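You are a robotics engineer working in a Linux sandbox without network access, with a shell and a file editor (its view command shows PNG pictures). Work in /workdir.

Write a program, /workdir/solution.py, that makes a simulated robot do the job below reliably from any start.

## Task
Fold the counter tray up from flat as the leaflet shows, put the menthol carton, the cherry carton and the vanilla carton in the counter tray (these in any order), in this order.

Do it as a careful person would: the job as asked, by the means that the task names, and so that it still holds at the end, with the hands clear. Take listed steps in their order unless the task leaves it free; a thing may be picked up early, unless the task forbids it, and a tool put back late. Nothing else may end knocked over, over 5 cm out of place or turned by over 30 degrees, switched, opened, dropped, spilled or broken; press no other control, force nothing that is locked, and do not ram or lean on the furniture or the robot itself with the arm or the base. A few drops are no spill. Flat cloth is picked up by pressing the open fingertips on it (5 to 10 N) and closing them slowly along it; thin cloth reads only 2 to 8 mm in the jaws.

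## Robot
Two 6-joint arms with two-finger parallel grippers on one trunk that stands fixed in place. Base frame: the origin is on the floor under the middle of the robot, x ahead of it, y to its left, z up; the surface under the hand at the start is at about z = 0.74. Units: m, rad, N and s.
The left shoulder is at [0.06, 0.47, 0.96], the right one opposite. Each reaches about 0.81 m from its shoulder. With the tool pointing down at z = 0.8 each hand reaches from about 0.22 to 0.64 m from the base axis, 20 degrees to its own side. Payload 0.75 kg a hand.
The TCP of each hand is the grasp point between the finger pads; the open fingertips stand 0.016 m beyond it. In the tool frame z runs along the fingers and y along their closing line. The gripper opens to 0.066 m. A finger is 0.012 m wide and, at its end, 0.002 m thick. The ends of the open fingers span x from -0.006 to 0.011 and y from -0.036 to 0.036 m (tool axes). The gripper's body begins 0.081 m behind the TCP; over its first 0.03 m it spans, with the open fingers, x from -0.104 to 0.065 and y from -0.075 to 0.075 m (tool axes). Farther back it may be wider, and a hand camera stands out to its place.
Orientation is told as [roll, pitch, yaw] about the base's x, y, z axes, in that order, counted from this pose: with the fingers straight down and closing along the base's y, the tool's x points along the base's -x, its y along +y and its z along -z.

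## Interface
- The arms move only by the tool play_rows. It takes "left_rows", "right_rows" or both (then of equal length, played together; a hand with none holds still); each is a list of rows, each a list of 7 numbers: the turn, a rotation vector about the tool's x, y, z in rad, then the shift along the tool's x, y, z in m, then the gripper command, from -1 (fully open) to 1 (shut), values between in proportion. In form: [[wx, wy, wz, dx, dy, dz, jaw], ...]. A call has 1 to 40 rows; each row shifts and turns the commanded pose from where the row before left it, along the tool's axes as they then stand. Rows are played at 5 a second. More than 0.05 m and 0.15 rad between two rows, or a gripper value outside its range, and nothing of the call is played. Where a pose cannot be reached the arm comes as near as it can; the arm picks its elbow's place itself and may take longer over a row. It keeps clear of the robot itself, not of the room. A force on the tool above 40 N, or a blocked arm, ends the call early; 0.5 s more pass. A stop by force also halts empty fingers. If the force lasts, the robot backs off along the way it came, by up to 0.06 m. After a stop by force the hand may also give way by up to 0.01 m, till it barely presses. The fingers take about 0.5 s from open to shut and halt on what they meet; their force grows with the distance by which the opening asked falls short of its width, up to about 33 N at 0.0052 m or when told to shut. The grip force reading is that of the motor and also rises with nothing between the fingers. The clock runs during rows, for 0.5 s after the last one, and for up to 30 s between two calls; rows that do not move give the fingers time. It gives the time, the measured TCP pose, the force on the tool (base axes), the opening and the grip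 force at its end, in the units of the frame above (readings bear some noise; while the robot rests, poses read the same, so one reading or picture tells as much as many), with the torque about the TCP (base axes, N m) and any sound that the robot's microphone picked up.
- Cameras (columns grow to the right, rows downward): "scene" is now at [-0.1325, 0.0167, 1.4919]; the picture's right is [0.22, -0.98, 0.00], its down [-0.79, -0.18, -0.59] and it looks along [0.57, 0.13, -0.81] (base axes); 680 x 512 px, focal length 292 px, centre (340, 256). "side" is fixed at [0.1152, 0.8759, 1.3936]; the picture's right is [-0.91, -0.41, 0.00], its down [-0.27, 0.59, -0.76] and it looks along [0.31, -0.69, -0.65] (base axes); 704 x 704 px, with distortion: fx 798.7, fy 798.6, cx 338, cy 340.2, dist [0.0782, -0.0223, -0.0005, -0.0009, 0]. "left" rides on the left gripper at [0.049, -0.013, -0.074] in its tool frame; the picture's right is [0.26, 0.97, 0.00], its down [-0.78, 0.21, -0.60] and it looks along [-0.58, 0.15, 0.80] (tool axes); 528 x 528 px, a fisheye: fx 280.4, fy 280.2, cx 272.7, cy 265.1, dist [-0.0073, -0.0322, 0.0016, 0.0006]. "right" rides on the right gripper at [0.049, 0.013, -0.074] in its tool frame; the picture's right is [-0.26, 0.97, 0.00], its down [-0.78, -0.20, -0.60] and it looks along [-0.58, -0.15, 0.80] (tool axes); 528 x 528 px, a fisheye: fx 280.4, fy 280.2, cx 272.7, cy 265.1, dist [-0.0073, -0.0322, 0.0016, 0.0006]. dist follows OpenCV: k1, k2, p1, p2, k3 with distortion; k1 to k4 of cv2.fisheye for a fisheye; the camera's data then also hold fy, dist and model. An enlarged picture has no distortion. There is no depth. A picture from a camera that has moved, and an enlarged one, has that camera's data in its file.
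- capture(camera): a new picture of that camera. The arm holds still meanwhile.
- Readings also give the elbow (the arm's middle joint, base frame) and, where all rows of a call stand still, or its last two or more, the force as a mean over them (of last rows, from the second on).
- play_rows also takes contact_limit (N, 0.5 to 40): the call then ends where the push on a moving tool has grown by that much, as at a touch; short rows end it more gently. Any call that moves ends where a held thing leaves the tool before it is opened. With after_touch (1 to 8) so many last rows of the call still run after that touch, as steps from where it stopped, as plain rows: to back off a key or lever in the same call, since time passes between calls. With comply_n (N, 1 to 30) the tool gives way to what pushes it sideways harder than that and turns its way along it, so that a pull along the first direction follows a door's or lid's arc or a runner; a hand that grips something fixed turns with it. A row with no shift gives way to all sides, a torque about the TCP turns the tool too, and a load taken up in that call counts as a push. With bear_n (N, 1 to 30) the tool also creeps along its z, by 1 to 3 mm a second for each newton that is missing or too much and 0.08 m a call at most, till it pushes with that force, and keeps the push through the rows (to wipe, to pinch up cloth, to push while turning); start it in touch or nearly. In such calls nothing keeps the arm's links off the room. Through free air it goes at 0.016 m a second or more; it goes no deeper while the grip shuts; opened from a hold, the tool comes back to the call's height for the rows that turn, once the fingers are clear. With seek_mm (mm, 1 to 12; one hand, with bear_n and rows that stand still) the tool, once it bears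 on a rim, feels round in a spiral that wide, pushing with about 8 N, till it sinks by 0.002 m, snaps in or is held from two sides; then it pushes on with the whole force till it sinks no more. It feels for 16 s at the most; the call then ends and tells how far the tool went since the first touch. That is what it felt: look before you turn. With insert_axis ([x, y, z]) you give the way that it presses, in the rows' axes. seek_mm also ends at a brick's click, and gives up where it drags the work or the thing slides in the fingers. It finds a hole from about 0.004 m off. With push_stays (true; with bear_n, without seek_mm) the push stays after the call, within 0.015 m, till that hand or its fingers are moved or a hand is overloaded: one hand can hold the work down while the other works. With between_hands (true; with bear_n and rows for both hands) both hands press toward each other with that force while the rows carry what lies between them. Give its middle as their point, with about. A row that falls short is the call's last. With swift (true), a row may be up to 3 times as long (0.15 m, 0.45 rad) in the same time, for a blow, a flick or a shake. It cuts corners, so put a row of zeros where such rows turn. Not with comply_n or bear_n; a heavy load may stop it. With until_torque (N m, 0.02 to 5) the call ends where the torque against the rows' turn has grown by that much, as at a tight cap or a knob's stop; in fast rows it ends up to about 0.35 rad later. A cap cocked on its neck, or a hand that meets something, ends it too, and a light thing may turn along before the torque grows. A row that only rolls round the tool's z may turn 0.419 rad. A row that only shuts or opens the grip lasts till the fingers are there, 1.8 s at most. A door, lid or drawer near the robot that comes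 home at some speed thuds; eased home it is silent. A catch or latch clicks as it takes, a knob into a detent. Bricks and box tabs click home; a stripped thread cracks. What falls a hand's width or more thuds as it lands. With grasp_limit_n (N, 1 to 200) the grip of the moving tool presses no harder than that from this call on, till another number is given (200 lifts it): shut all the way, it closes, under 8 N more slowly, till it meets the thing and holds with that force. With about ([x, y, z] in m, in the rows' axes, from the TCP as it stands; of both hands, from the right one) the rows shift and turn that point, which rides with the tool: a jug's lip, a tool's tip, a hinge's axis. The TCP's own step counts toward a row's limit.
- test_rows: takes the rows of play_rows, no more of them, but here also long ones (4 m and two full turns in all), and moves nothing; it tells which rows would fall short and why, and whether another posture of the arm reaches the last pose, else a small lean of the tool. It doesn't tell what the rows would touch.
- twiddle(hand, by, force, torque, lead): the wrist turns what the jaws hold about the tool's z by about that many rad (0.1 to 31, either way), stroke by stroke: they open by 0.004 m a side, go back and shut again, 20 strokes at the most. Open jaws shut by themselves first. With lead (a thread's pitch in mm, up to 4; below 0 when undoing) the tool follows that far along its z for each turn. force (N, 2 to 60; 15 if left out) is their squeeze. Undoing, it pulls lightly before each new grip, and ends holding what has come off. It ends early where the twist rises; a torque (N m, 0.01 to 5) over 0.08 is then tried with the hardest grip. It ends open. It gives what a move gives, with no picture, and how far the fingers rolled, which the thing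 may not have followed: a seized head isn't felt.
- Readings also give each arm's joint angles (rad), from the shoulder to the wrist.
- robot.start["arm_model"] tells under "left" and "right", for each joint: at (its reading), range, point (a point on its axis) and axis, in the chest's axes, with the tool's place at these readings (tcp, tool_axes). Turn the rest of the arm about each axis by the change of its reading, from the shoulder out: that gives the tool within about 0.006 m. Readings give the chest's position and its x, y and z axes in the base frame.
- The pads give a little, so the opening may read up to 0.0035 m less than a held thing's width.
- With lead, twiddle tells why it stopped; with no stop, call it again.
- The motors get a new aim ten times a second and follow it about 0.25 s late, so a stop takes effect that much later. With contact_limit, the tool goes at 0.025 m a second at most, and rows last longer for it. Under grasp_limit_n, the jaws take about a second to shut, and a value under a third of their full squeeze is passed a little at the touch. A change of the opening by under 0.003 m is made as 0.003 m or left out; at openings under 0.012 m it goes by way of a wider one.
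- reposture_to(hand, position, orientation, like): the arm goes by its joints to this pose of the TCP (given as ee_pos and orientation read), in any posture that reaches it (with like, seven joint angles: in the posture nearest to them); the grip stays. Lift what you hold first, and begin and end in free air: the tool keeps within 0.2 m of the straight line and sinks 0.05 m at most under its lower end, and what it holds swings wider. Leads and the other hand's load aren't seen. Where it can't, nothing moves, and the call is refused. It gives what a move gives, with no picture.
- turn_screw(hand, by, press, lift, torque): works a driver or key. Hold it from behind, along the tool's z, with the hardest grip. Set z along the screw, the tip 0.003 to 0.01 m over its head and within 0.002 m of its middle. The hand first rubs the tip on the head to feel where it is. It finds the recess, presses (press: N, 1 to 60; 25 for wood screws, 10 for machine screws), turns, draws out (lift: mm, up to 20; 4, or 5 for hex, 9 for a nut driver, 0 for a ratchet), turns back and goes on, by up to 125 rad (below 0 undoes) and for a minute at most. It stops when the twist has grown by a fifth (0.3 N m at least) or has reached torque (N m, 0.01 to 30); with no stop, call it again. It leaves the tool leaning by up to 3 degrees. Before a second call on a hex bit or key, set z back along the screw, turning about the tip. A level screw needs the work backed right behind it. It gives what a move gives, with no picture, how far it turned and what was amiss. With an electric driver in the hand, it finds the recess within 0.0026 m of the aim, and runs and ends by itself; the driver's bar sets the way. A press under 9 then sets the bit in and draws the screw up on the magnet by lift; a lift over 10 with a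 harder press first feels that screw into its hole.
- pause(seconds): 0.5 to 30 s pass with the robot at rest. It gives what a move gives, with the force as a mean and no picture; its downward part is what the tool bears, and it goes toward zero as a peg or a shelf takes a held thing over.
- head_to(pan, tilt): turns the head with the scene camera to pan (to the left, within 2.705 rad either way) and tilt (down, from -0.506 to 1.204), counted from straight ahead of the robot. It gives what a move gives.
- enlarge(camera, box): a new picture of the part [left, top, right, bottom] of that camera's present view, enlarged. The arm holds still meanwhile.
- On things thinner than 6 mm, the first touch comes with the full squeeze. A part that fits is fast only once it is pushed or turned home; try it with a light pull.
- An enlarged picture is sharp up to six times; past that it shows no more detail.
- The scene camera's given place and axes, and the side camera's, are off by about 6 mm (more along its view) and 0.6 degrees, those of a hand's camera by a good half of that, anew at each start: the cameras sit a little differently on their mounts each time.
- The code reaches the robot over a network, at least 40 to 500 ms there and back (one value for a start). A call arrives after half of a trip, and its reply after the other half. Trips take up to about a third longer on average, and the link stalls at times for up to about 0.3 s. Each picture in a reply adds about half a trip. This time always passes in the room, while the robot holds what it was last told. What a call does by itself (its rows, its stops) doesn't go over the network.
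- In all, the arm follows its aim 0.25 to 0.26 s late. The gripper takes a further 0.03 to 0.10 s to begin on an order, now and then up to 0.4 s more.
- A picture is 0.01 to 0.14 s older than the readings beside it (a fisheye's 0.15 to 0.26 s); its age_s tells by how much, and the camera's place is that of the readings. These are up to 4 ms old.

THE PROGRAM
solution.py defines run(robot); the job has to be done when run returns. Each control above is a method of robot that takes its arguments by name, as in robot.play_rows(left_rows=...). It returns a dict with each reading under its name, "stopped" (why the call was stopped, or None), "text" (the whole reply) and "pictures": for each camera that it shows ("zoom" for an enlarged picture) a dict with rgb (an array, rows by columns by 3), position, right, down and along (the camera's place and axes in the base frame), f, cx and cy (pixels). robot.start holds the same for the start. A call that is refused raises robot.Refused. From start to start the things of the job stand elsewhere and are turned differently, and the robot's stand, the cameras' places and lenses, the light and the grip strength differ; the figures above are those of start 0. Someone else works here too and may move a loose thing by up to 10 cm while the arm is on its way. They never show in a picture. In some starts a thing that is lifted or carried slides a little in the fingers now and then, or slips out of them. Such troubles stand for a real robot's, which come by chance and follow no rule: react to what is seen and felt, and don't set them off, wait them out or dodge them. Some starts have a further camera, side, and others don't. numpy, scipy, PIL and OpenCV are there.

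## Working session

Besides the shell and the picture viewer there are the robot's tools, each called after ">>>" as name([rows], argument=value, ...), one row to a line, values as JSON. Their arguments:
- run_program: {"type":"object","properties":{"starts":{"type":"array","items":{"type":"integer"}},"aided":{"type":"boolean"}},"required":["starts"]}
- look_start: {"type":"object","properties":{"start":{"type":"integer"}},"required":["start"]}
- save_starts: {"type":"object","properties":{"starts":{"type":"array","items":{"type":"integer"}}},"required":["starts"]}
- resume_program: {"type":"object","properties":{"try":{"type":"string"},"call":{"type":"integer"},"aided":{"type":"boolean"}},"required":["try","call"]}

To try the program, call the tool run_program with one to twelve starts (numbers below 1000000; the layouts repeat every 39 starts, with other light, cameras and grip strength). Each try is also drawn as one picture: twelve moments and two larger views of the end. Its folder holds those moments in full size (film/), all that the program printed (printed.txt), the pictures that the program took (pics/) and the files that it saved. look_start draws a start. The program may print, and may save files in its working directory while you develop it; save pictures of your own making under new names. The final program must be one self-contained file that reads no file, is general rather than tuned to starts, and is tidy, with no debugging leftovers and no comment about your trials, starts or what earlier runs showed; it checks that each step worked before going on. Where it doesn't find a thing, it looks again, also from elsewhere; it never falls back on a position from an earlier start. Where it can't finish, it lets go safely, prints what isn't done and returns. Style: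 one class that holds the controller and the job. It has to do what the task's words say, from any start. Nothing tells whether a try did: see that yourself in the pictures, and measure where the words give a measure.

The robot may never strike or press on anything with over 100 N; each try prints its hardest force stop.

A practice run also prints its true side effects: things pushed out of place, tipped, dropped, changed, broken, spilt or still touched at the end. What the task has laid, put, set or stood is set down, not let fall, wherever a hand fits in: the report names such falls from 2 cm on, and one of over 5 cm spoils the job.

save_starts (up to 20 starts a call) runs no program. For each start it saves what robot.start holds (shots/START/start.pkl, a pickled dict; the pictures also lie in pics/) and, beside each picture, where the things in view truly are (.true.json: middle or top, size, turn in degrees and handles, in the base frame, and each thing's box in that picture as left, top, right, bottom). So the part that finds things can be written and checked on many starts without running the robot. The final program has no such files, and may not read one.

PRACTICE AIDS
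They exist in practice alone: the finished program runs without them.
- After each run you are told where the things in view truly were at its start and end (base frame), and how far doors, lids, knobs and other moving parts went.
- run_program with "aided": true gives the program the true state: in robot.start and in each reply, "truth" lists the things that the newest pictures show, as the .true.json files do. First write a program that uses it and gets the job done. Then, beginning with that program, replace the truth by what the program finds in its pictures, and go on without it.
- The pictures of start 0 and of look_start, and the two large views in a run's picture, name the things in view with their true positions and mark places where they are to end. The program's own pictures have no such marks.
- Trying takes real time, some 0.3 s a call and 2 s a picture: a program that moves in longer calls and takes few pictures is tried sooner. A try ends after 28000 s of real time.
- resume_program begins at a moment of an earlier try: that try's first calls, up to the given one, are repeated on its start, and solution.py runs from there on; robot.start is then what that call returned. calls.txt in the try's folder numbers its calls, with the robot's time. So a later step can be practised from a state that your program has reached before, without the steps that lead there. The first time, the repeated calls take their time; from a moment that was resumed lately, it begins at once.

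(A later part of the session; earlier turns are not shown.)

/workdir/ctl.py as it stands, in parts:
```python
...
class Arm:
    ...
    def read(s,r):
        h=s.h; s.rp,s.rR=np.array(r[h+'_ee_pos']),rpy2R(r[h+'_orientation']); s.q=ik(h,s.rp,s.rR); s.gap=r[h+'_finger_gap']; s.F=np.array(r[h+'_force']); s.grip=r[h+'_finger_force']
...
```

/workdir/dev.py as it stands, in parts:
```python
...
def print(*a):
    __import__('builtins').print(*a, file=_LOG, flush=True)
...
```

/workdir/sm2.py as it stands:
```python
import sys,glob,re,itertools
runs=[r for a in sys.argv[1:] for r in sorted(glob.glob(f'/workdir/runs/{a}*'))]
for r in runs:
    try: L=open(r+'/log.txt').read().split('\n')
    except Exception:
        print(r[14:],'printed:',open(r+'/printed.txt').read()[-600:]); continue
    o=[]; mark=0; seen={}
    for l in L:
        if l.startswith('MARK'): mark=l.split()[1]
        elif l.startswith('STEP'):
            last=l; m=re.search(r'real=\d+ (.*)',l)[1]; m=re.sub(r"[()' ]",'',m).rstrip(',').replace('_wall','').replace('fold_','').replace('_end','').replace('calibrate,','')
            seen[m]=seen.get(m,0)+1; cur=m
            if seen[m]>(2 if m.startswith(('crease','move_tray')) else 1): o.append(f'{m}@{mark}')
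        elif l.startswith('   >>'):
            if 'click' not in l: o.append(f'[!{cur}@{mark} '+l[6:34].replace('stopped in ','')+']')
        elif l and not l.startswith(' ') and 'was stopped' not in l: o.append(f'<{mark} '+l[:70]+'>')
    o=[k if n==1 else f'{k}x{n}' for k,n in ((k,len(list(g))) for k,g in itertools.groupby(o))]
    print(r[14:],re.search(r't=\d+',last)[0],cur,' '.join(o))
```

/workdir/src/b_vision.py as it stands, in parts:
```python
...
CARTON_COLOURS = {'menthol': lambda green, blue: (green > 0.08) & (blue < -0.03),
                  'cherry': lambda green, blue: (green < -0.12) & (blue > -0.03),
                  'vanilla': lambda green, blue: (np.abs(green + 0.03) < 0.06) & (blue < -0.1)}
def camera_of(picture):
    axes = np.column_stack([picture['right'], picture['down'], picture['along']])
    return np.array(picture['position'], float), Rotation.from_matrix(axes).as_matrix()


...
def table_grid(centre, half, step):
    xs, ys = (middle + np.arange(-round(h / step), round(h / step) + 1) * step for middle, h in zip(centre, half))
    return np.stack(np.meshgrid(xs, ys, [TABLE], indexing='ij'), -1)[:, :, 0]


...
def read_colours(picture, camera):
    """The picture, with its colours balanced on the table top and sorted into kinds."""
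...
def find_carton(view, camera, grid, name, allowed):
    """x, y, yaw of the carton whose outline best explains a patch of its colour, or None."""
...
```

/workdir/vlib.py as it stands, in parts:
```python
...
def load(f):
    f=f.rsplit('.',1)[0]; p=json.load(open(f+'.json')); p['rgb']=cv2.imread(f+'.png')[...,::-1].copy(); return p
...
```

```bash
cd /workdir; cat dev.py; cat seg.sh; ls runs | tail -30; python3 sm2.py 080
```

```text
import pickle, time, traceback, sys as _sys
np.set_printoptions(precision=1, suppress=True, linewidth=220)
_LOG = open('log.txt', 'w')
def print(*a):
    __import__('builtins').print(*a, file=_LOG, flush=True)
def _caller():
    f = _sys._getframe(2); names = []
    while f and f.f_code.co_name != 'run':
        if f.f_code.co_name not in ('play', 'wrapped'): names.append(f.f_code.co_name)
        f = f.f_back
    return '<'.join(names[:2])
def loose_of(T, done):
    L = set()
    if 'folded' in done: return L
    if T.get(('crack',)): L.add(('wall', -1))
    if T.get(('raise_near_wall',)): L.add(('wall', 1))
    for s in SIGNS:
        if T.get(('crease_wall', s)): L |= {('ear', u, s) for u in SIGNS}
        if T.get(('raise_end', s)): L |= {(n, s) for n in ('outer', 'top', 'inner')}
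    return L
class Done(BaseException): pass
class Dev(TrayJob):
    n = 0; truth = None; t = 0
    def note(self, reply):
        if reply is not self.robot.start: self.n += 1
        self.t = reply.get('t', self.t)
        if reply.get('truth'): self.truth = {**(self.truth or {}), **{t['name']: t for t in reply['truth']}}
        for l in reply['text'].split('\n'):
            if not l.startswith(('t:', 'left_', 'right_', 'chest', 'head pan', 'left joints allow', 'right joints allow', 'taken', 'stops so far')) and 'times; it has' not in l and reply is not self.robot.start: print('   >>', l[:160])
        if 'left_force' in reply: self.F = {s: np.array(reply[HAND[s] + '_force']) for s in SIGNS}
        return super().note(reply)
    def tru(self):
        T = self.truth
        if not T or 'counter tray' not in T: return ''
        t = T['counter tray']; o = f"({t['centre'][0]*1e3:.0f},{t['centre'][1]*1e3:.0f},{t['yaw']%180:.0f},t{t['tilt']})"
        for n in sorted(T):
            if 'now' in T[n] and abs(T[n]['now']) > 1.5: o += ' ' + ''.join(w[0] for w in n.split()[2:]) + f"={T[n]['now']:.0f}"
        return o
    def play(self, paths, free=False, **kw):
        who = _caller()
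        if SPLIT and not free and who.split('<')[0] in SPLIT and max(map(len, paths.values())) > SPLIT[who.split('<')[0]]:
            m = SPLIT[who.split('<')[0]]
            for k in range(0, max(map(len, paths.values())), m): self.logged(who, {s: (p[k:k + m] or p[-1:]) for s, p in paths.items()}, free, **kw)
            return
        self.logged(who, paths, free, **kw)
    def logged(self, who, paths, free, **kw):
        try: TrayJob.play(self, paths, free, **kw)
        finally:
            o = f'  {self.n} {who}'
            for s in paths:
                a = self.arms[s]; h = self.here(s); tip = (local(self.tray, a.aim.tip) if self.tray is not None else a.aim.tip) * 1e3
                o += f" {HAND[s][0]}@{tip.round().astype(int).tolist()} e{(h.position - a.aim.position) * 1e3} F{self.F[s].round().astype(int).tolist()} g{a.gap * 1e3:.0f}".replace(', ', ',')
            if not who.startswith('travel') or max(np.linalg.norm(self.here(s).position - self.arms[s].aim.position) for s in paths) > 0.003: print(o, '' if free else self.tru())
            if who.split('<')[0] in PICS and not free and 'side' in self.robot.start['pictures']: self.note(self.robot.capture(camera='side'))
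    def look_at_tray(self, folds_too=False):
        before = self.tray.copy(); ok = super().look_at_tray(folds_too); s = self.tray
        v, cam = self.seen_last
        pickle.dump(dict(jpg=cv2.imencode('.png', v['rgb'])[1], meta={k: x for k, x in v.items() if not (isinstance(x, np.ndarray) and x.ndim > 1)}, cam=cam, before=before, after=s.copy(), truth=self.truth, folds_too=folds_too, done=set(self.done), loose=set(self.loose)), open(f'look_{self.n}.pkl', 'wb'))
        names = 'bw fw rbe rfe lbe lfe row rwt riw low lwt liw'.split()
        print(' LOOK' if folds_too else '  look', self.n, ok, f"({s[0]*1e3:.1f},{s[1]*1e3:.1f},{s[2]:.1f})", ' '.join(f'{n}={a:.1f}' for n, a in zip(names, s[3:]) if abs(a) > 2.5 and folds_too), '| true', self.tru() if folds_too else self.tru().split(' ')[0])
        return ok
    def head_view(self, *a):
        self.seen_last = super().head_view(*a); return self.seen_last
    def sight(self, side, view, camera):
        k = len(self.sightings); super().sight(side, view, camera)
        print('  sight', side, (self.sightings[-1].camera[0] - camera[0]) * 1e3 if len(self.sightings) > k else 'none')
    def calibrate(self, stage, count):
        super().calibrate(stage, count)
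        print('  cal', [np.degrees(a.offsets) for a in self.arms.values()], self.scene_change * 1e3)
    def next_step(self):
        step = super().next_step()
        cs = ' '.join(f"{n[0]}({p[0]*1e3:.0f},{p[1]*1e3:.0f},{p[2]%180:.0f})" for n, p in self.cartons.items())
        if cs != getattr(self, 'cs', '') and (not step or step[0].__name__ in ('calibrate', 'put_aside', 'put_in', 'move_tray', 'seek_carton')): print('  cartons', cs, 'unseen', self.unseen, 'stand', None if self.table.stand is None else self.table.stand[:, :2].ravel() * 100, 'bench', self.bench if self.bench is None else self.bench * [1e3, 1e3, 1])
        self.cs = cs
        print('STEP', self.n, f't={self.t:.0f} real={time.time() - T0:.0f}', step and (step[0].__name__, *step[1:]))
        self.steps = getattr(self, 'steps', 0) + 1
        if step and (step[0].__name__ in UNTIL or self.steps > MAXSTEPS): raise Done
        return step
    def survey(self):
        d = {k: v for k, v in vars(self).items() if k not in ('robot', 'last_view', 'steps', 'seen_last')}
        d['scene'] = {**d['scene'], 'rgb': np.zeros(d['scene']['rgb'].shape[:2] + (0,))}; d['table'] = None; d['tries'] = {(k[0].__name__, *k[1:]): n for k, n in self.tries.items()}
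        pickle.dump(d, open(f'state_{self.n}.pkl', 'wb')); print('MARK', self.n)
        super().survey()
    def wake(self):
        if STATE is None: return super().wake()
        vars(self).update(STATE); self.loose = STATE.get('loose', loose_of(STATE['tries'], STATE['done'])); self.tries = Counter({(getattr(self, k[0]), *k[1:]): n for k, n in STATE['tries'].items()})
def run(robot):
    global T0; T0 = time.time()
    try: Dev(robot).run()
    except Done: pass
    except Exception: print(traceback.format_exc())
#!/bin/bash
# seg.sh RUN FROM_MARK TO_MARK
sed -n "/^MARK $2\$/,/^MARK $3\$/p" runs/$1/log.txt | grep -v 'travel<\|^MARK' | grep -v "${4:-press<hold\|^  look.*True}" | sed -E 's/ [lr][bf]e=(8[0-9]|90)(\.[0-9])?//g' | cut -c1-175
068_start33
069_start33
070_start33
071_start33
072_start33
073_start33
074_start33
075_start33
076_start33
077_start33
078_start0
078_start24
078_start26
079_start24
080_start0
080_start1
080_start11
080_start13
080_start14
080_start17
080_start19
080_start25
080_start26
080_start31
080_start32
080_start5
081_start32
082_start19
083_start19
084_start19
080_start0 t=1194 None <24 put_aside: the menthol carton is not held well> put_aside,menthol@39 move_tray@101 crease,-1@247 crease,1@305
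080_start1 t=1542 None [!scoop,-1@142 row 7 (right hand] crease,-1@204 crease,-1@226 crease,-1@249 crease,-1@272 move_tray@294 scoop,-1@306 scoop,-1@322 crease,-1@338 crease,1@402 move_tray@465
080_start11 t=1234 put_in,menthol move_tray@160 crease,1@268 <486 put_in: the menthol carton is not where it was> put_in,menthol@494 <494 put_in: the menthol carton is not where it was> put_in,menthol@502 <502 put_in: the menthol carton is not where it was> put_in,menthol@510 <510 put_in: the menthol carton is not where it was> put_in,menthol@518 <518 put_in: the menthol carton is not where it was> put_in,menthol@526 <526 put_in: the menthol carton is not where it was> put_in,menthol@534 <534 put_in: the menthol carton is not where it was> put_in,menthol@542 <542 put_in: the menthol carton is not where it was> put_in,menthol@550 <550 Not done: putting in the menthol carton, putting in the cherry carton,>
080_start13 t=1516 put_in,cherry <25 put_aside: the vanilla carton is not held well> put_aside,vanilla@38 <54 move_tray: the fingers found nothing to press on> <68 move_tray: the fingers found nothing to press on> move_tray@82 crease,1@267 crease,1@285 put_in,cherry@539 put_in,cherry@557 put_in,cherry@575 put_in,cherry@593 put_in,cherry@611 put_in,cherry@629 put_in,cherry@647 <647 put_in: the cherry carton cannot be moved> put_in,cherry@652 <652 Not done: putting in the cherry carton, putting in the vanilla carton>
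080_start14 t=799 crease,-1 scoop,-1@161 scoop,-1@178 crease,-1@238 crease,-1@260 crease,-1@282 crease,-1@305 crease,-1@327 crease,-1@349 crease,-1@371 <371 Not done: folding the tray, putting in the menthol carton, putting in >
080_start17 t=1324 None crease,-1@183 crease,1@241 crease,1@259 move_tray@322 <488 put_in: the menthol carton is not held well> put_in,menthol@501 put_in,cherry@538 put_in,cherry@556 put_in,cherry@574 put_in,cherry@590
080_start19 t=1246 roll,1 move_tray@53 crease,-1@201 crease,1@261 roll,1@416 [!roll,1@416 row 18 (left hand] roll,1@433 [!roll,1@433 row 19 (left hand] roll,1@451 [!roll,1@451 row 19 (left hand] move_tray@468 roll,1@480 [!roll,1@480 row 18 (left hand] roll,1@497 [!roll,1@497 row 18 (left hand] roll,1@515 [!roll,1@515 row 18 (left hand] roll,1@532 [!roll,1@532 row 18 (left hand] roll,1@549 <549 Not done: folding the tray, putting in the menthol carton, putting in >
080_start25 t=1307 None crease,1@258 [!roll,1@394 row 18 (right han] roll,1@412 [!roll,1@412 row 11 (right han] roll,1@430 <527 put_in: the cherry carton is not where it was> put_in,cherry@535
080_start26 t=645 move_tray <25 move_tray: the fingers found nothing to press on> move_tray@52 [!raise_near@120 right hand out of reach, app] raise_near@136 [!raise_near@136 right hand out of reach, app] move_tray@151 <151 move_tray: the fingers found nothing to press on> move_tray@165 raise_near@178 [!raise_near@178 right hand out of reach, app] move_tray@193 raise_near@206 [!raise_near@206 right hand out of reach, app] raise_near@220 [!raise_near@220 right hand out of reach, app] move_tray@235 raise_near@248 [!raise_near@248 right hand out of reach, app] move_tray@262 raise_near@276 [!raise_near@276 right hand out of reach, app] move_tray@292 <292 Not done: folding the tray, putting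 in the menthol carton, putting in >
080_start31 t=1086 None <41 move_tray: the fingers found nothing to press on> <55 move_tray: the fingers found nothing to press on> move_tray@69 move_tray@83 crease,-1@230 crease,1@289
080_start32 t=1172 None [!scoop,-1@130 row 9 (right hand] scoop,-1@148 crease,-1@205 <511 put_in: the vanilla carton is not held well> put_in,vanilla@525
080_start5 t=1117 None <25 put_aside: the cherry carton is not where it was> put_aside,cherry@33 crack@119 crease,-1@228 crease,1@288 move_tray@395 put_in,vanilla@569
```

```bash
cd /workdir; ./seg.sh 080_start0 24 39; echo; ./seg.sh 080_start13 25 38; echo; ./seg.sh 080_start17 488 501; echo; ./seg.sh 080_start32 511 525; ls runs/080_start0 | head -30; ls runs/080_start0/pics | head -30
```

```text
 LOOK 29 True (507.0,352.9,101.5)  | true (502,354,101,t0)
  cartons m(441,57,22) c(308,-302,0) v(453,-106,40) unseen [] stand [ 64.2 -15.6  67.8  25.6] bench [390.   0.  90.]
STEP 29 t=40 real=30 ('put_aside', 'menthol')
  33 go<move_carton r@[-278,125,65] e[0.3 4.7 7.5] F[4,4,2] g66 
  34 go<move_carton r@[-278,125,25] e[0.8 1.5 6.5] F[0,2,3] g66 
  35 move_carton<put_aside r@[-278,125,25] e[ 0.4 -1.6  1.1] F[-4,-5,3] g42 (502,354,101,t0)
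  37 move_carton<put_aside r@[-658,192,43] e[ 0.1 -0.2 -0.2] F[-10,-2,2] g0 
put_aside: the menthol carton is not held well
  38 let_go<recover r@[-658,192,43] e[-0.2 -0.9 -0.1] F[-8,-2,2] g8 (502,354,101,t0)
  39 lift<let_go r@[-658,192,115] e[-0.3 -0.8 -4.4] F[0,-1,-4] g8 (502,354,101,t0)

 LOOK 30 True (390.5,101.0,83.6)  | true (386,96,83,t0)
  cartons m(635,397,41) c(674,-112,149) v(461,-181,124) unseen [] stand [74.6 -0.8 76.6 40. ] bench [390.   0.  90.]
STEP 30 t=48 real=32 ('put_aside', 'vanilla')
  34 go<move_carton r@[-274,-100,65] e[0.3 0.7 1.8] F[3,2,3] g66 
  35 go<move_carton r@[-274,-100,25] e[-0.2 -0.2 -0.2] F[3,2,3] g66 
  36 move_carton<put_aside r@[-274,-100,25] e[-1.8 -2.3 -4.2] F[-2,-2,2] g0 (386,96,83,t0)
put_aside: the vanilla carton is not held well
  37 let_go<recover r@[-274,-100,25] e[-1.8 -2.1 -4.3] F[-6,-4,2] g8 (386,96,83,t0)
  38 lift<let_go r@[-274,-100,97] e[-0.2 -0.2 -2. ] F[-2,-1,-5] g8 (386,96,83,t0)

 LOOK 493 True (410.1,3.6,88.3) bw=88.4 fw=90.5 row=89.0 rwt=91.3 riw=78.4 low=90.4 lwt=93.7 liw=78.9 | true (405,6,89,t0) bw=89 fw=89 liw=88 low=90 lwt=91 riw=90 row=90 rwt=9
  cartons m(666,363,167) c(654,-267,109) v(418,-341,121) unseen [] stand [72.6 -8.8 81.8 31.2] bench [405.   0.  90.]
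STEP 493 t=1084 real=822 ('put_in', 'menthol')
  497 go<move_carton l@[367,-243,65] e[ 0.9 -0.7 -0.1] F[3,-1,3] g66 
  498 go<move_carton l@[367,-243,25] e[ 0.7 -0.5  0. ] F[1,1,3] g66 
  499 move_carton<put_in l@[367,-243,25] e[-1.5 -1.1 -3.3] F[-12,1,2] g0 (405,6,89,t0) bw=89 fw=89 liw=88 low=90 lwt=91 riw=90 row=90 rwt=90
put_in: the menthol carton is not held well
  500 let_go<recover l@[367,-243,25] e[-1.2 -0.9 -3.6] F[-2,1,2] g8 (405,6,89,t0) bw=89 fw=89 liw=88 low=90 lwt=91 riw=90 row=90 rwt=90
  501 lift<let_go l@[367,-243,97] e[ 0.6  0.1 -0.5] F[4,-2,-3] g8 (405,6,89,t0) bw=89 fw=89 liw=88 low=90 lwt=91 riw=90 row=90 rwt=90

 LOOK 516 True (397.2,1.3,90.4) bw=90.0 fw=90.0 row=90.0 rwt=90.0 riw=90.0 low=90.0 lwt=90.0 liw=90.0 | true (395,0,90,t0) bw=89 fw=89 liw=88 low=90 lwt=91 riw=88 row=90 rwt=9
  cartons m(407,69,178) c(408,-65,3) v(373,-329,0) unseen [] stand [57.4 -5.2 69.  34.8] bench [390.   0.  90.]
STEP 516 t=1110 real=845 ('put_in', 'vanilla')
  520 go<move_carton r@[-333,26,65] e[1.3 1.4 2.5] F[1,1,4] g66 
  521 go<move_carton r@[-333,26,25] e[ 0.1  0.9 -0.2] F[2,0,3] g66 
  522 move_carton<put_in r@[-333,26,25] e[-0.6  0.8 -1.4] F[0,0,2] g46 (395,0,90,t0) bw=89 fw=89 liw=88 low=90 lwt=91 riw=88 row=90 rwt=92
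  523 move_carton<put_in r@[0,0,100] e[-1.9  0.3  0.5] F[-12,-15,0] g0 
put_in: the vanilla carton is not held well
  524 let_go<recover r@[0,0,100] e[-1.5  1.5  1.2] F[-5,-7,1] g8 (395,0,90,t0) bw=89 fw=89 liw=88 low=90 lwt=91 riw=88 row=90 rwt=92
  525 lift<let_go r@[0,0,172] e[-2.   0.1  1. ] F[-8,-13,-2] g8 (395,0,90,t0) bw=89 fw=89 liw=88 low=90 lwt=91 riw=88 row=90 rwt=92
calls.txt
film
film.png
log.txt
look_106.pkl
look_108.pkl
look_119.pkl
look_150.pkl
look_155.pkl
look_157.pkl
look_163.pkl
look_175.pkl
look_177.pkl
look_195.pkl
look_197.pkl
look_202.pkl
look_211.pkl
look_213.pkl
look_218.pkl
look_233.pkl
look_235.pkl
look_24.pkl
look_241.pkl
look_252.pkl
look_254.pkl
look_259.pkl
look_270.pkl
look_272.pkl
look_277.pkl
look_29.pkl
000_left.json
000_left.png
000_right.json
000_right.png
000_scene.json
000_scene.png
000_side.json
000_side.png
004_scene.json
004_scene.png
009_zoom.json
009_zoom.png
010_zoom.json
010_zoom.png
013_left.json
013_left.png
016_left.json
016_left.png
017_right.json
017_right.png
019_left.json
019_left.png
020_right.json
020_right.png
024_left.json
024_left.png
025_right.json
025_right.png
030_zoom.json
030_zoom.png
```

```bash
cd /workdir; ./seg.sh 080_start11 486 502; echo; ./seg.sh 080_start25 527 535; echo;  ./seg.sh 080_start5 25 33; ls runs/080_start11/pics | tail -12
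```

```text
 LOOK 491 True (387.7,-7.5,89.7) bw=88.5 fw=91.0 row=88.9 rwt=91.0 riw=78.4 low=90.6 lwt=92.4 liw=78.5 | true (376,-9,89,t0) bw=89 fw=89 liw=89 low=90 lwt=90 riw=89 row=90 rwt
  cartons m(620,354,130) c(414,-328,0) v(332,-416,0) unseen [] stand [ 70.6 -14.8  72.6  26.4] bench [390.   0.  90.]
STEP 491 t=1092 real=827 ('put_in', 'menthol')
put_in: the menthol carton is not where it was
 LOOK 499 True (387.7,-7.5,89.7) bw=90.0 fw=90.0 row=90.0 rwt=90.0 riw=90.0 low=90.0 lwt=90.0 liw=90.0 | true (376,-9,89,t0) bw=89 fw=89 liw=89 low=90 lwt=90 riw=89 row=90 rwt
  cartons m(620,354,130) c(414,-328,180) v(332,-416,0) unseen [] stand [ 70.6 -14.8  72.6  26.4] bench [390.   0.  90.]
STEP 499 t=1112 real=835 ('put_in', 'menthol')
put_in: the menthol carton is not where it was

 LOOK 532 True (389.7,-1.3,88.8) bw=90.0 fw=90.0 row=90.0 rwt=90.0 riw=90.0 low=90.0 lwt=90.0 liw=90.0 | true (385,0,89,t0) bw=89 fw=89 liw=88 low=90 lwt=91 riw=87 row=90 rwt=
  cartons m(401,68,176) c(372,-329,0) v(549,-339,42) unseen [] stand [ 73.  -16.8  73.   24.4] bench [390.   0.  90.]
STEP 532 t=1213 real=848 ('put_in', 'cherry')
put_in: the cherry carton is not where it was

 LOOK 30 True (427.1,80.6,89.6)  | true (428,83,90,t0)
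  cartons m(564,404,71) c(548,-185,12) v(657,-182,89) unseen [] stand [64.2 -2.  64.2 38.8] bench [390.   0.  90.]
STEP 30 t=34 real=30 ('put_aside', 'cherry')
put_aside: the cherry carton is not where it was
600_left.json
600_left.png
604_zoom.json
604_zoom.png
605_zoom.json
605_zoom.png
608_left.json
608_left.png
613_zoom.json
613_zoom.png
614_zoom.json
614_zoom.png
```

```bash
cd /workdir; grep -h "cartons" runs/080_start13/log.txt | cut -c1-70 | head -4; echo; grep -h "cartons" runs/080_start17/log.txt | cut -c1-70; echo; grep -h cartons runs/080_start25/log.txt | cut -c1-70; echo; grep -h cartons runs/080_start5/log.txt | cut -c1-70; echo; grep -h cartons runs/080_start32/log.txt | cut -c1-70; cat vlib.py
```

```text
  cartons m(630,390,40) c(667,-118,148) v(457,-187,123) unseen [] stan
  cartons m(635,397,41) c(674,-112,149) v(461,-181,124) unseen [] stan
  cartons m(635,397,41) c(674,-112,149) v(547,-171,122) unseen [] stan
  cartons m(635,397,41) c(674,-112,149) v(536,-271,1) unseen [] stand 

  cartons m(676,392,167) c(662,-248,107) v(426,-326,122) unseen [] sta
  cartons m(664,362,168) c(654,-267,108) v(418,-343,121) unseen [] sta
  cartons m(664,362,168) c(654,-267,108) v(418,-343,122) unseen [] sta
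  cartons m(666,363,168) c(655,-267,108) v(417,-341,121) unseen [] sta
  cartons m(666,363,167) c(654,-267,109) v(418,-341,121) unseen [] sta
  cartons m(679,454,169) c(654,-267,109) v(417,-341,121) unseen [] sta
  cartons m(424,74,175) c(654,-267,109) v(418,-341,120) unseen [] stan
  cartons m(424,74,175) c(654,-267,109) v(418,-341,121) unseen [] stan
  cartons m(423,73,175) c(654,-267,109) v(417,-341,121) unseen [] stan
  cartons m(420,71,176) c(655,-267,109) v(418,-341,121) unseen [] stan
  cartons m(420,71,176) c(531,-328,1) v(418,-341,121) unseen [] stand 
  cartons m(420,72,176) c(420,-61,2) v(418,-341,120) unseen [] stand [
  cartons m(421,72,176) c(420,-61,1) v(419,5,178) unseen [] stand [72.

  cartons m(447,287,51) c(346,-103,172) v(579,-364,43) unseen [] stand
  cartons m(417,281,51) c(325,-92,174) v(548,-342,43) unseen [] stand 
  cartons m(410,331,180) c(325,-92,174) v(549,-342,43) unseen [] stand
  cartons m(410,331,0) c(373,-331,0) v(549,-342,43) unseen [] stand [ 
  cartons m(410,331,180) c(373,-331,0) v(549,-342,43) unseen [] stand 
  cartons m(401,68,176) c(372,-329,0) v(549,-339,42) unseen [] stand [
  cartons m(401,68,176) c(424,-297,180) v(548,-340,42) unseen [] stand
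  cartons m(401,68,176) c(395,-65,0) v(548,-340,42) unseen [] stand [ 
  cartons m(401,68,176) c(396,-64,1) v(400,-2,178) unseen [] stand [ 7

  cartons m(586,412,69) c(573,-190,12) v(684,-185,89) unseen [] stand 
  cartons m(564,404,71) c(548,-185,12) v(657,-182,89) unseen [] stand 
  cartons m(564,404,70) c(467,-245,9) v(657,-182,89) unseen [] stand [
  cartons m(563,404,70) c(410,-326,1) v(658,-182,90) unseen [] stand [
  cartons m(564,404,71) c(410,-326,1) v(657,-182,89) unseen [] stand [
  cartons m(562,405,71) c(409,-325,0) v(657,-181,88) unseen [] stand [
  cartons m(562,405,69) c(409,-325,1) v(656,-181,87) unseen [] stand [
  cartons m(562,405,70) c(409,-326,0) v(656,-181,88) unseen [] stand [
  cartons m(410,65,177) c(409,-325,1) v(656,-181,88) unseen [] stand [
  cartons m(409,65,176) c(409,-67,3) v(656,-181,88) unseen [] stand [6
  cartons m(409,65,176) c(409,-67,3) v(531,-271,179) unseen [] stand [
  cartons m(409,65,176) c(409,-67,4) v(409,1,2) unseen [] stand [64.2 

  cartons m(438,343,27) c(535,-275,151) v(342,-260,61) unseen [] stand
  cartons m(439,339,29) c(544,-277,151) v(348,-262,62) unseen [] stand
  cartons m(439,339,29) c(544,-277,151) v(373,-329,0) unseen [] stand 
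  cartons m(438,340,28) c(542,-276,150) v(373,-329,0) unseen [] stand 
  cartons m(406,69,178) c(543,-276,151) v(373,-329,0) unseen [] stand 
  cartons m(407,69,178) c(408,-65,3) v(373,-329,0) unseen [] stand [57
  cartons m(408,69,178) c(408,-65,3) v(288,-317,0) unseen [] stand [57
  cartons m(407,69,178) c(409,-64,2) v(406,2,2) unseen [] stand [57.8 
exec(open('/workdir/src/a_model.py').read()); exec(open('/workdir/src/b_vision.py').read()); exec(open('/workdir/src/c_arm.py').read())
import pickle,json,glob,time,sys
np.set_printoptions(precision=1,suppress=True,linewidth=200)
def load(f):
    f=f.rsplit('.',1)[0]; p=json.load(open(f+'.json')); p['rgb']=cv2.imread(f+'.png')[...,::-1].copy(); return p
def overlay(v,cam,st):
    im=v['rgb'][...,::-1].copy(); im[~v['clear']]=im[~v['clear']]//2+np.array([60,0,60],'u1')
    P,T=edge_points(st); d,_=cast(cam[0],P,st,PANELS)
    for q in project(v,cam,P[d>0.997]): cv2.circle(im,tuple(np.round(q*4).astype(int).tolist()),2,(0,0,255),-1,cv2.LINE_AA,2)
    return im
PARTS=[c for c in CREASES if c[0] in('wall','ear','outer')]
NAMES='bw fw rbe rfe lbe lfe row rwt riw low lwt liw'.split()
def look(f):
    d=pickle.load(open(f,'rb')); p=dict(d['meta']); p['rgb']=cv2.imdecode(d['jpg'],1); d['view']=read_colours(p,d['cam'])
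    T=d['truth'] or {}; d['true']={''.join(w[0] for w in n.split()[2:]):T[n]['now'] for n in T if 'now' in T[n]}
    return d
def show(s): return f"({s[0]*1e3:.1f},{s[1]*1e3:.1f},{s[2]:.1f}) "+' '.join(f'{n}={a:.1f}' for n,a in zip(NAMES,s[3:]) if abs(a)>2.5)
```

View /workdir/runs/080_start11/pics/608_left.png

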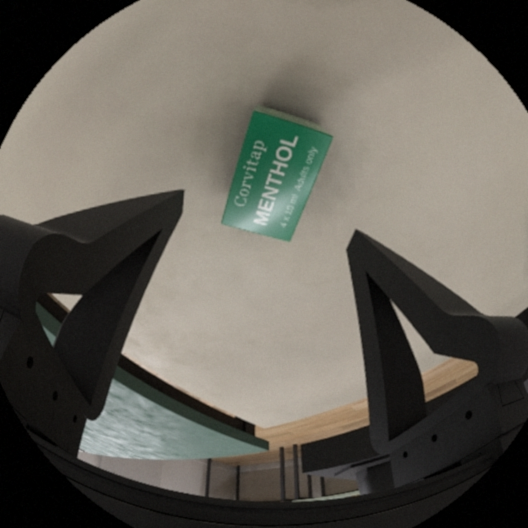

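```bash
cd /workdir; cat > ct.py <<'E'
from vlib import *
f='runs/080_start11/pics/608_left.png'
p=load(f); cam=camera_of(p); v=read_colours(p,cam)
for (x,y) in [(290,130),(260,140),(300,200),(250,215),(235,215),(300,116),(400,150),(200,100),(260,330)]:
    print((x,y),p['rgb'][y,x],[round(float(v[k][y,x]),3) for k in('light','green','blue')])
m=CARTON_COLOURS['menthol'](v['green'],v['blue'])
t=v['teal']
im=p['rgb'][...,::-1].copy(); im2=im.copy(); im2[m]=(0,0,255); im2[t&~m]=(255,0,0)
cv2.imwrite('v/a.png',np.hstack([im,im2]))
print(find_carton(v,cam,table_grid((0.61,0.35),(0.16,0.16),0.001),'menthol',lambda _:True))
E
python3 ct.py
```

```text
(290, 130) [25 89 62] [0.387, 0.349, -0.114]
(260, 140) [53 97 76] [0.516, 0.189, -0.06]
(300, 200) [105 146 129] [0.816, 0.115, -0.013]
(250, 215) [134 163 152] [0.958, 0.076, 0.005]
(235, 215) [102 139 125] [0.79, 0.109, -0.01]
(300, 116) [65 63 54] [0.415, 0.01, -0.022]
(400, 150) [167 158 146] [0.994, -0.002, 0.0]
(200, 100) [141 133 121] [0.842, -0.004, -0.006]
(260, 330) [173 164 152] [1.044, -0.0, 0.002]
None
```

View /workdir/v/a.png

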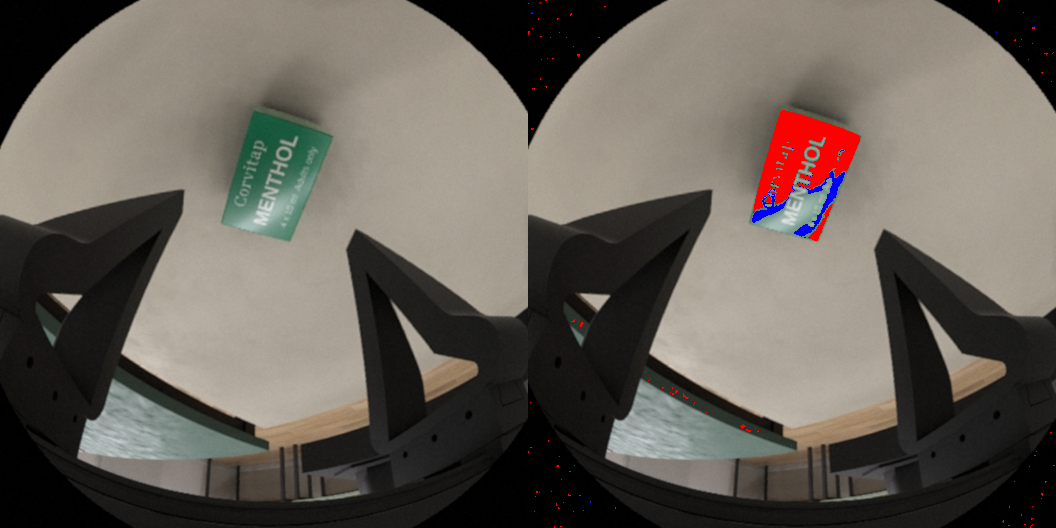

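```bash
cd /workdir; cat > hv.py <<'E'
# hand views taken just before a grasp: capture preceded by reposture_to
from vlib import *
import os,re
out=[]
for d in sorted(glob.glob('runs/080_*')+glob.glob('runs/078_*')+glob.glob('runs/077_*')+glob.glob('runs/081_*')):
    L=open(d+'/calls.txt').read().split('\n')
    pics=sorted(f for f in glob.glob(d+'/pics/*.png') if not f.endswith(('side.png',)) and '000_' not in f)
    hands=[f for f in pics if f.endswith(('left.png','right.png'))]
    caps=[i for i,l in enumerate(L) if 'capture' in l and ('left' in l or 'right' in l)]
    if len(caps)!=len(hands): print(d,len(caps),len(hands)); continue
    for i,f in zip(caps,hands):
        if 'reposture' in L[i-1]: out.append(f)
print(len(out)); pickle.dump(out,open('hv.pkl','wb'))
E
head -12 runs/080_start0/calls.txt | cut -c1-150; python3 hv.py
```

```text
1 0.9 s reposture_to
2 1.8 s reposture_to
3 3.1 s head_to
4 3.2 s capture
5 7.0 s play_rows
6 7.9 s reposture_to
7 8.7 s reposture_to
8 8.9 s enlarge
9 9.6 s enlarge
10 14.2 s play_rows
11 14.4 s capture
12 19.2 s play_rows
runs/077_start33 0 3
runs/078_start24 0 28
runs/078_start26 0 37
runs/080_start0 0 31
runs/080_start1 0 30
runs/080_start11 0 36
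runs/080_start13 0 36
runs/080_start14 0 27
runs/080_start17 0 34
runs/080_start19 0 26
runs/080_start25 0 32
runs/080_start26 0 26
runs/080_start31 0 30
runs/080_start32 0 31
runs/080_start5 0 32
0
```

```bash
cd /workdir; cat > hv.py <<'E'
# hand views taken just before a grasp: capture preceded by reposture_to
from vlib import *
import os,re
out=[]
for d in sorted(glob.glob('runs/08[0-9]_*')+glob.glob('runs/09[0-9]_*')+glob.glob('runs/1[0-9][0-9]_*')+glob.glob('runs/078_*')+glob.glob('runs/077_*')):
    L=open(d+'/calls.txt').read().split('\n')
    hands=sorted(f for f in glob.glob(d+'/pics/*.png') if f.endswith(('left.png','right.png')) and '000_' not in f)
    caps=[i for i,l in enumerate(L) if 'capture' in l][1:]
    if len(caps)<len(hands): print(d,len(caps),len(hands)); continue
    for i,f in zip(caps[::-1],hands[::-1]):
        if 'reposture' in L[i-1]: out.append(f)
out.sort(); print(len(out)); pickle.dump(out,open('hv.pkl','wb'))
ims=[cv2.putText(cv2.imread(f)[20:320,120:420].copy(),f.split('/')[1][4:]+' '+f.split('/')[-1][:5],(2,12),0,0.45,(255,255,255),1) for f in out if not ('start11' in f and f[-12:]>'570')]
ims=[cv2.resize(i,(200,200),interpolation=cv2.INTER_AREA) for i in ims]
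while len(ims)%9: ims.append(ims[0]*0)
cv2.imwrite('v/a.png',np.vstack([np.hstack(ims[k:k+9]) for k in range(0,len(ims),9)]))
E
python3 hv.py
```

```text
76
```

View /workdir/v/a.png

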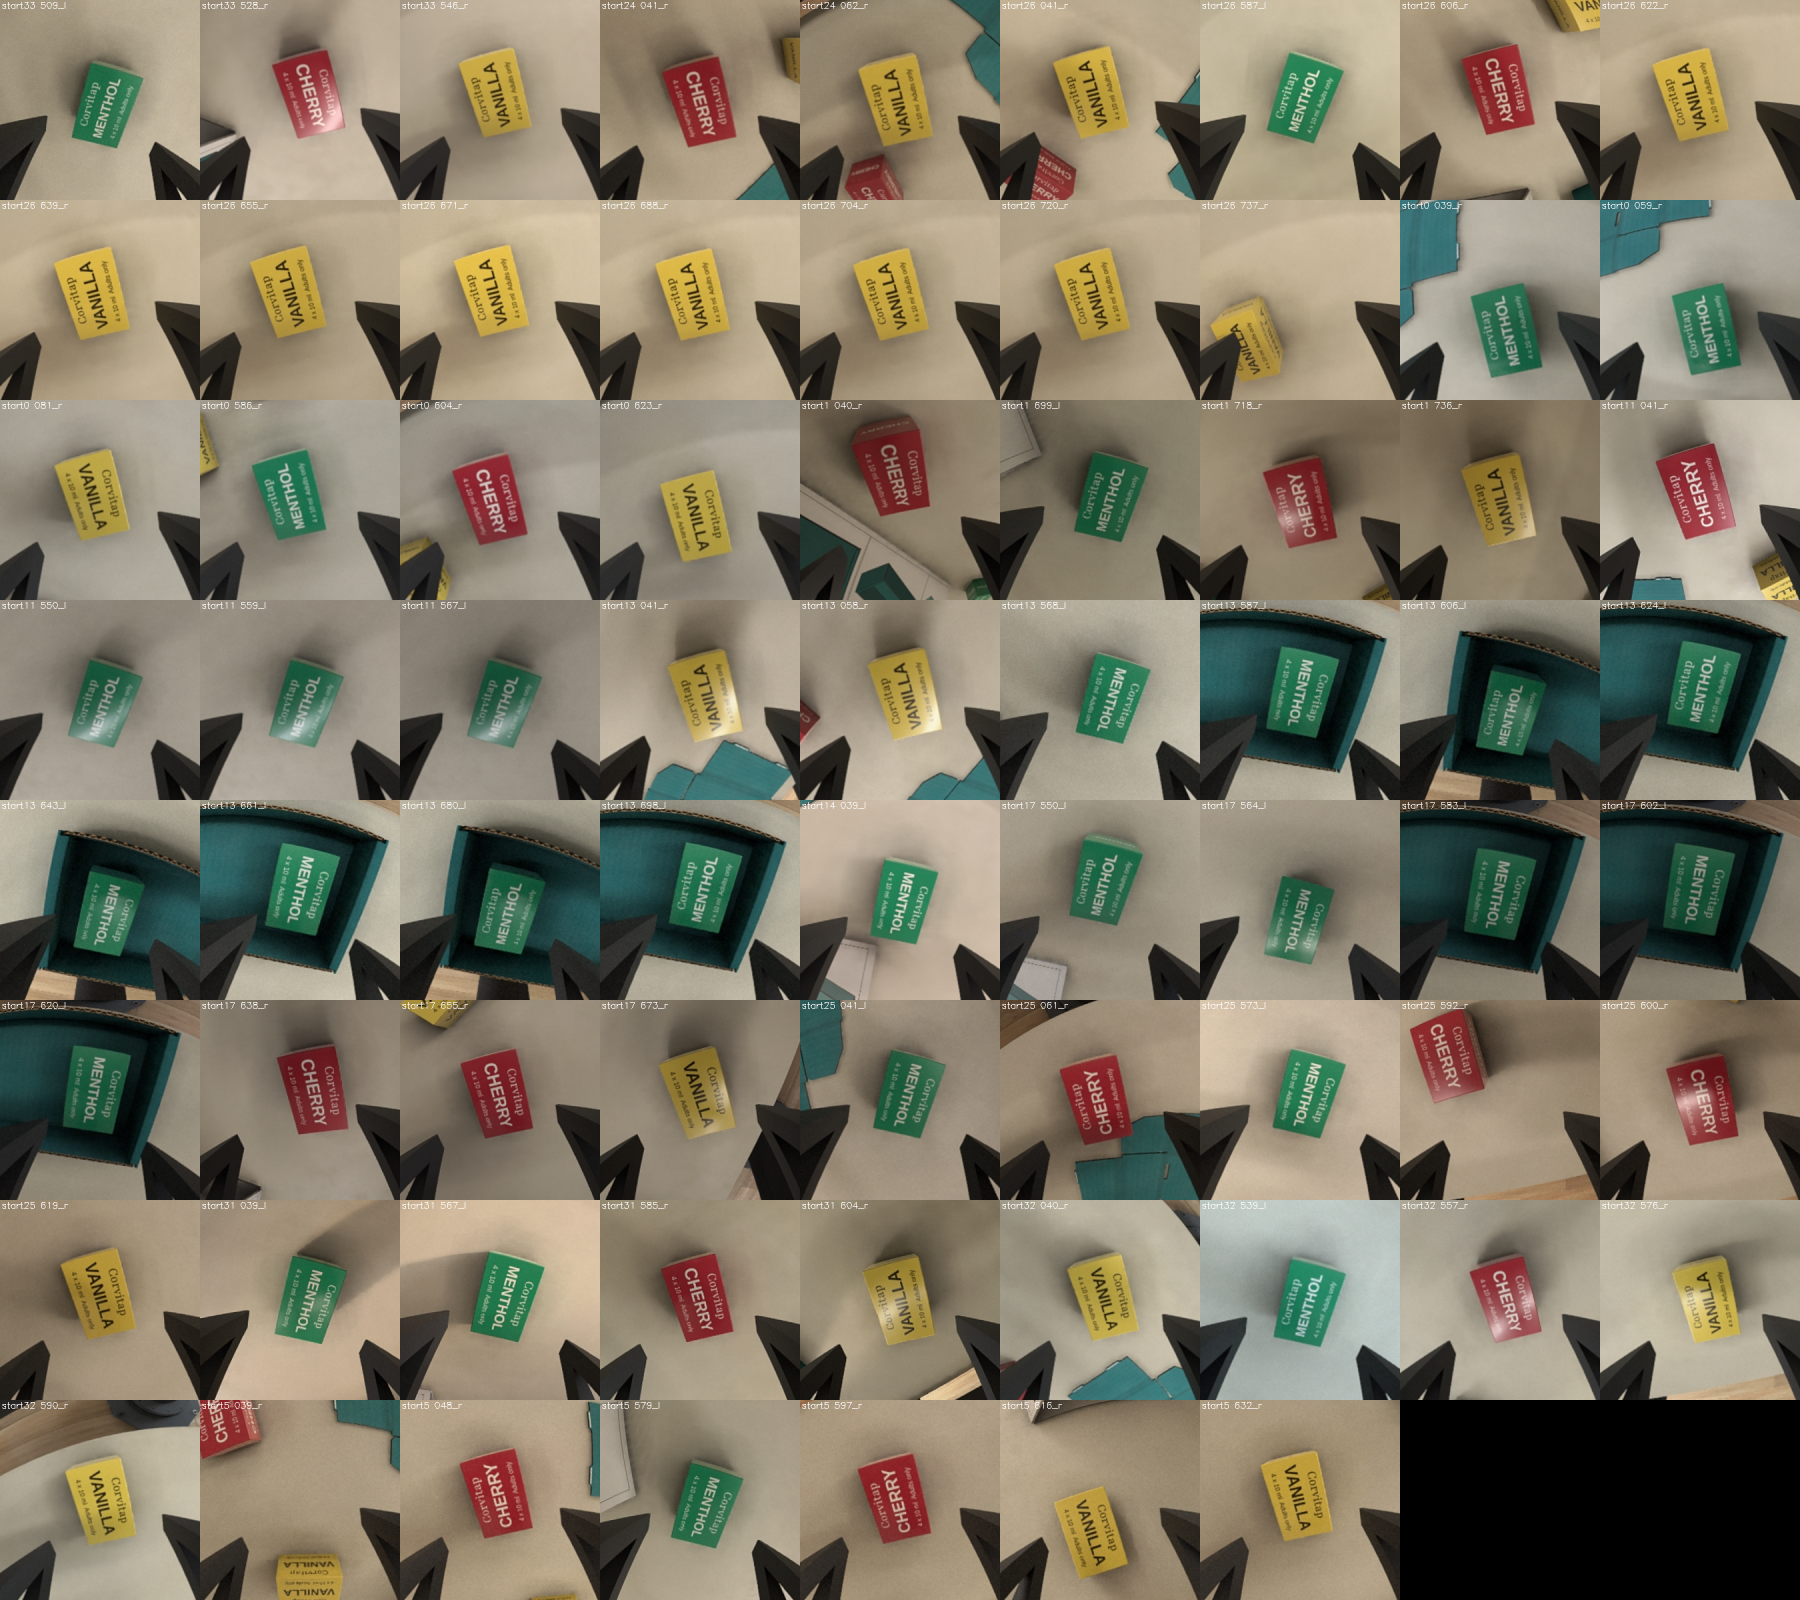

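```bash
cd /workdir; python3 - <<'E'
import json,glob
for f in sorted(glob.glob('shots/13/pics/*scene*.true.json')):
    for t in json.load(open(f)) if isinstance(json.load(open(f)),list) else json.load(open(f))['things']:
        if 'now' not in t: print(t)
E
ls *.py | tr '\n' ' '; cat mk2.py
```

```text
{'name': 'counter tray', 'centre': [0.386, 0.096, 0.741], 'size': [0.231, 0.123, 0.003], 'yaw': -97.0, 'tilt': 0, 'foot_top_z': [0.74, 0.743], 'box': [325, 276, 398, 325]}
{'name': 'menthol carton', 'centre': [0.632, 0.387, 0.762], 'size': [0.07, 0.044, 0.044], 'yaw': 39.0, 'tilt': 0, 'foot_top_z': [0.74, 0.784], 'box': [300, 225, 316, 245]}
{'name': 'counter tray inside', 'top': [0.39, 0.095, 0.743], 'size': [0.187, 0.096], 'yaw': -97.0}
{'name': 'cherry carton', 'centre': [0.66, -0.123, 0.762], 'size': [0.07, 0.044, 0.044], 'yaw': 148.0, 'tilt': 0, 'foot_top_z': [0.74, 0.784], 'box': [419, 246, 440, 263]}
{'name': 'vanilla carton', 'centre': [0.45, -0.188, 0.762], 'size': [0.07, 0.044, 0.044], 'yaw': -56.0, 'tilt': 0, 'foot_top_z': [0.74, 0.784], 'box': [433, 288, 462, 310]}
an1.py an2.py an3.py an4.py an5.py an6.py an7.py ct.py ctl.py dev.py e1.py e10.py e11.py e12.py e13.py e14.py e15.py e16.py e17.py e18.py e19.py e2.py e20.py e21.py e22.py e23.py e24.py e25.py e26.py e27.py e28.py e29.py e3.py e30.py e31.py e32.py e33.py e34.py e35.py e36.py e37.py e38.py e39.py e4.py e40.py e41.py e42.py e43.py e44.py e45.py e46.py e47.py e48.py e49.py e5.py e6.py e7.py e8.py e9.py ed1.py ed2.py ed3.py ed4.py ed5.py ed6.py ed7.py geo.py hv.py kin.py lay.py lib0.py mk.py mk2.py mont.py off.py ops.py ortho.py patch_log.py sm.py sm2.py solution.py sub.py summ.py t1.py t2.py t3.py t4.py t5.py t6.py t7.py vis0.py vlib.py vo.py vt.py vt2.py import sys,base64,glob,argparse
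ap=argparse.ArgumentParser(); ap.add_argument('-r',nargs=2); ap.add_argument('-u',default=''); ap.add_argument('-m',type=int,default=99); ap.add_argument('-s',default=''); ap.add_argument('-p',default=''); ap.add_argument('-f',action='store_true'); ap.add_argument('-x'); a=ap.parse_args()
src=''.join(open(f).read() for f in sorted(glob.glob('src/*.py')))
if not a.f:
    st='None'
    if a.r: st=f'pickle.loads(__import__("base64").b64decode({base64.b64encode(open(glob.glob(f"runs/{a.r[0]}*")[0]+f"/state_{a.r[1]}.pkl","rb").read())!r}))'
    src+=open('dev.py').read()+f"\nUNTIL={a.u.split(',')!r}\nMAXSTEPS={a.m}\nSPLIT={ {k.split(':')[0]:int(k.split(':')[1]) for k in a.s.split(',') if k}!r}\nPICS={a.p.split(',')!r}\n"+(open(a.x).read() if a.x else '')+f"STATE={st}\n"
compile(src,'solution.py','exec'); open('solution.py','w').write(src)
```

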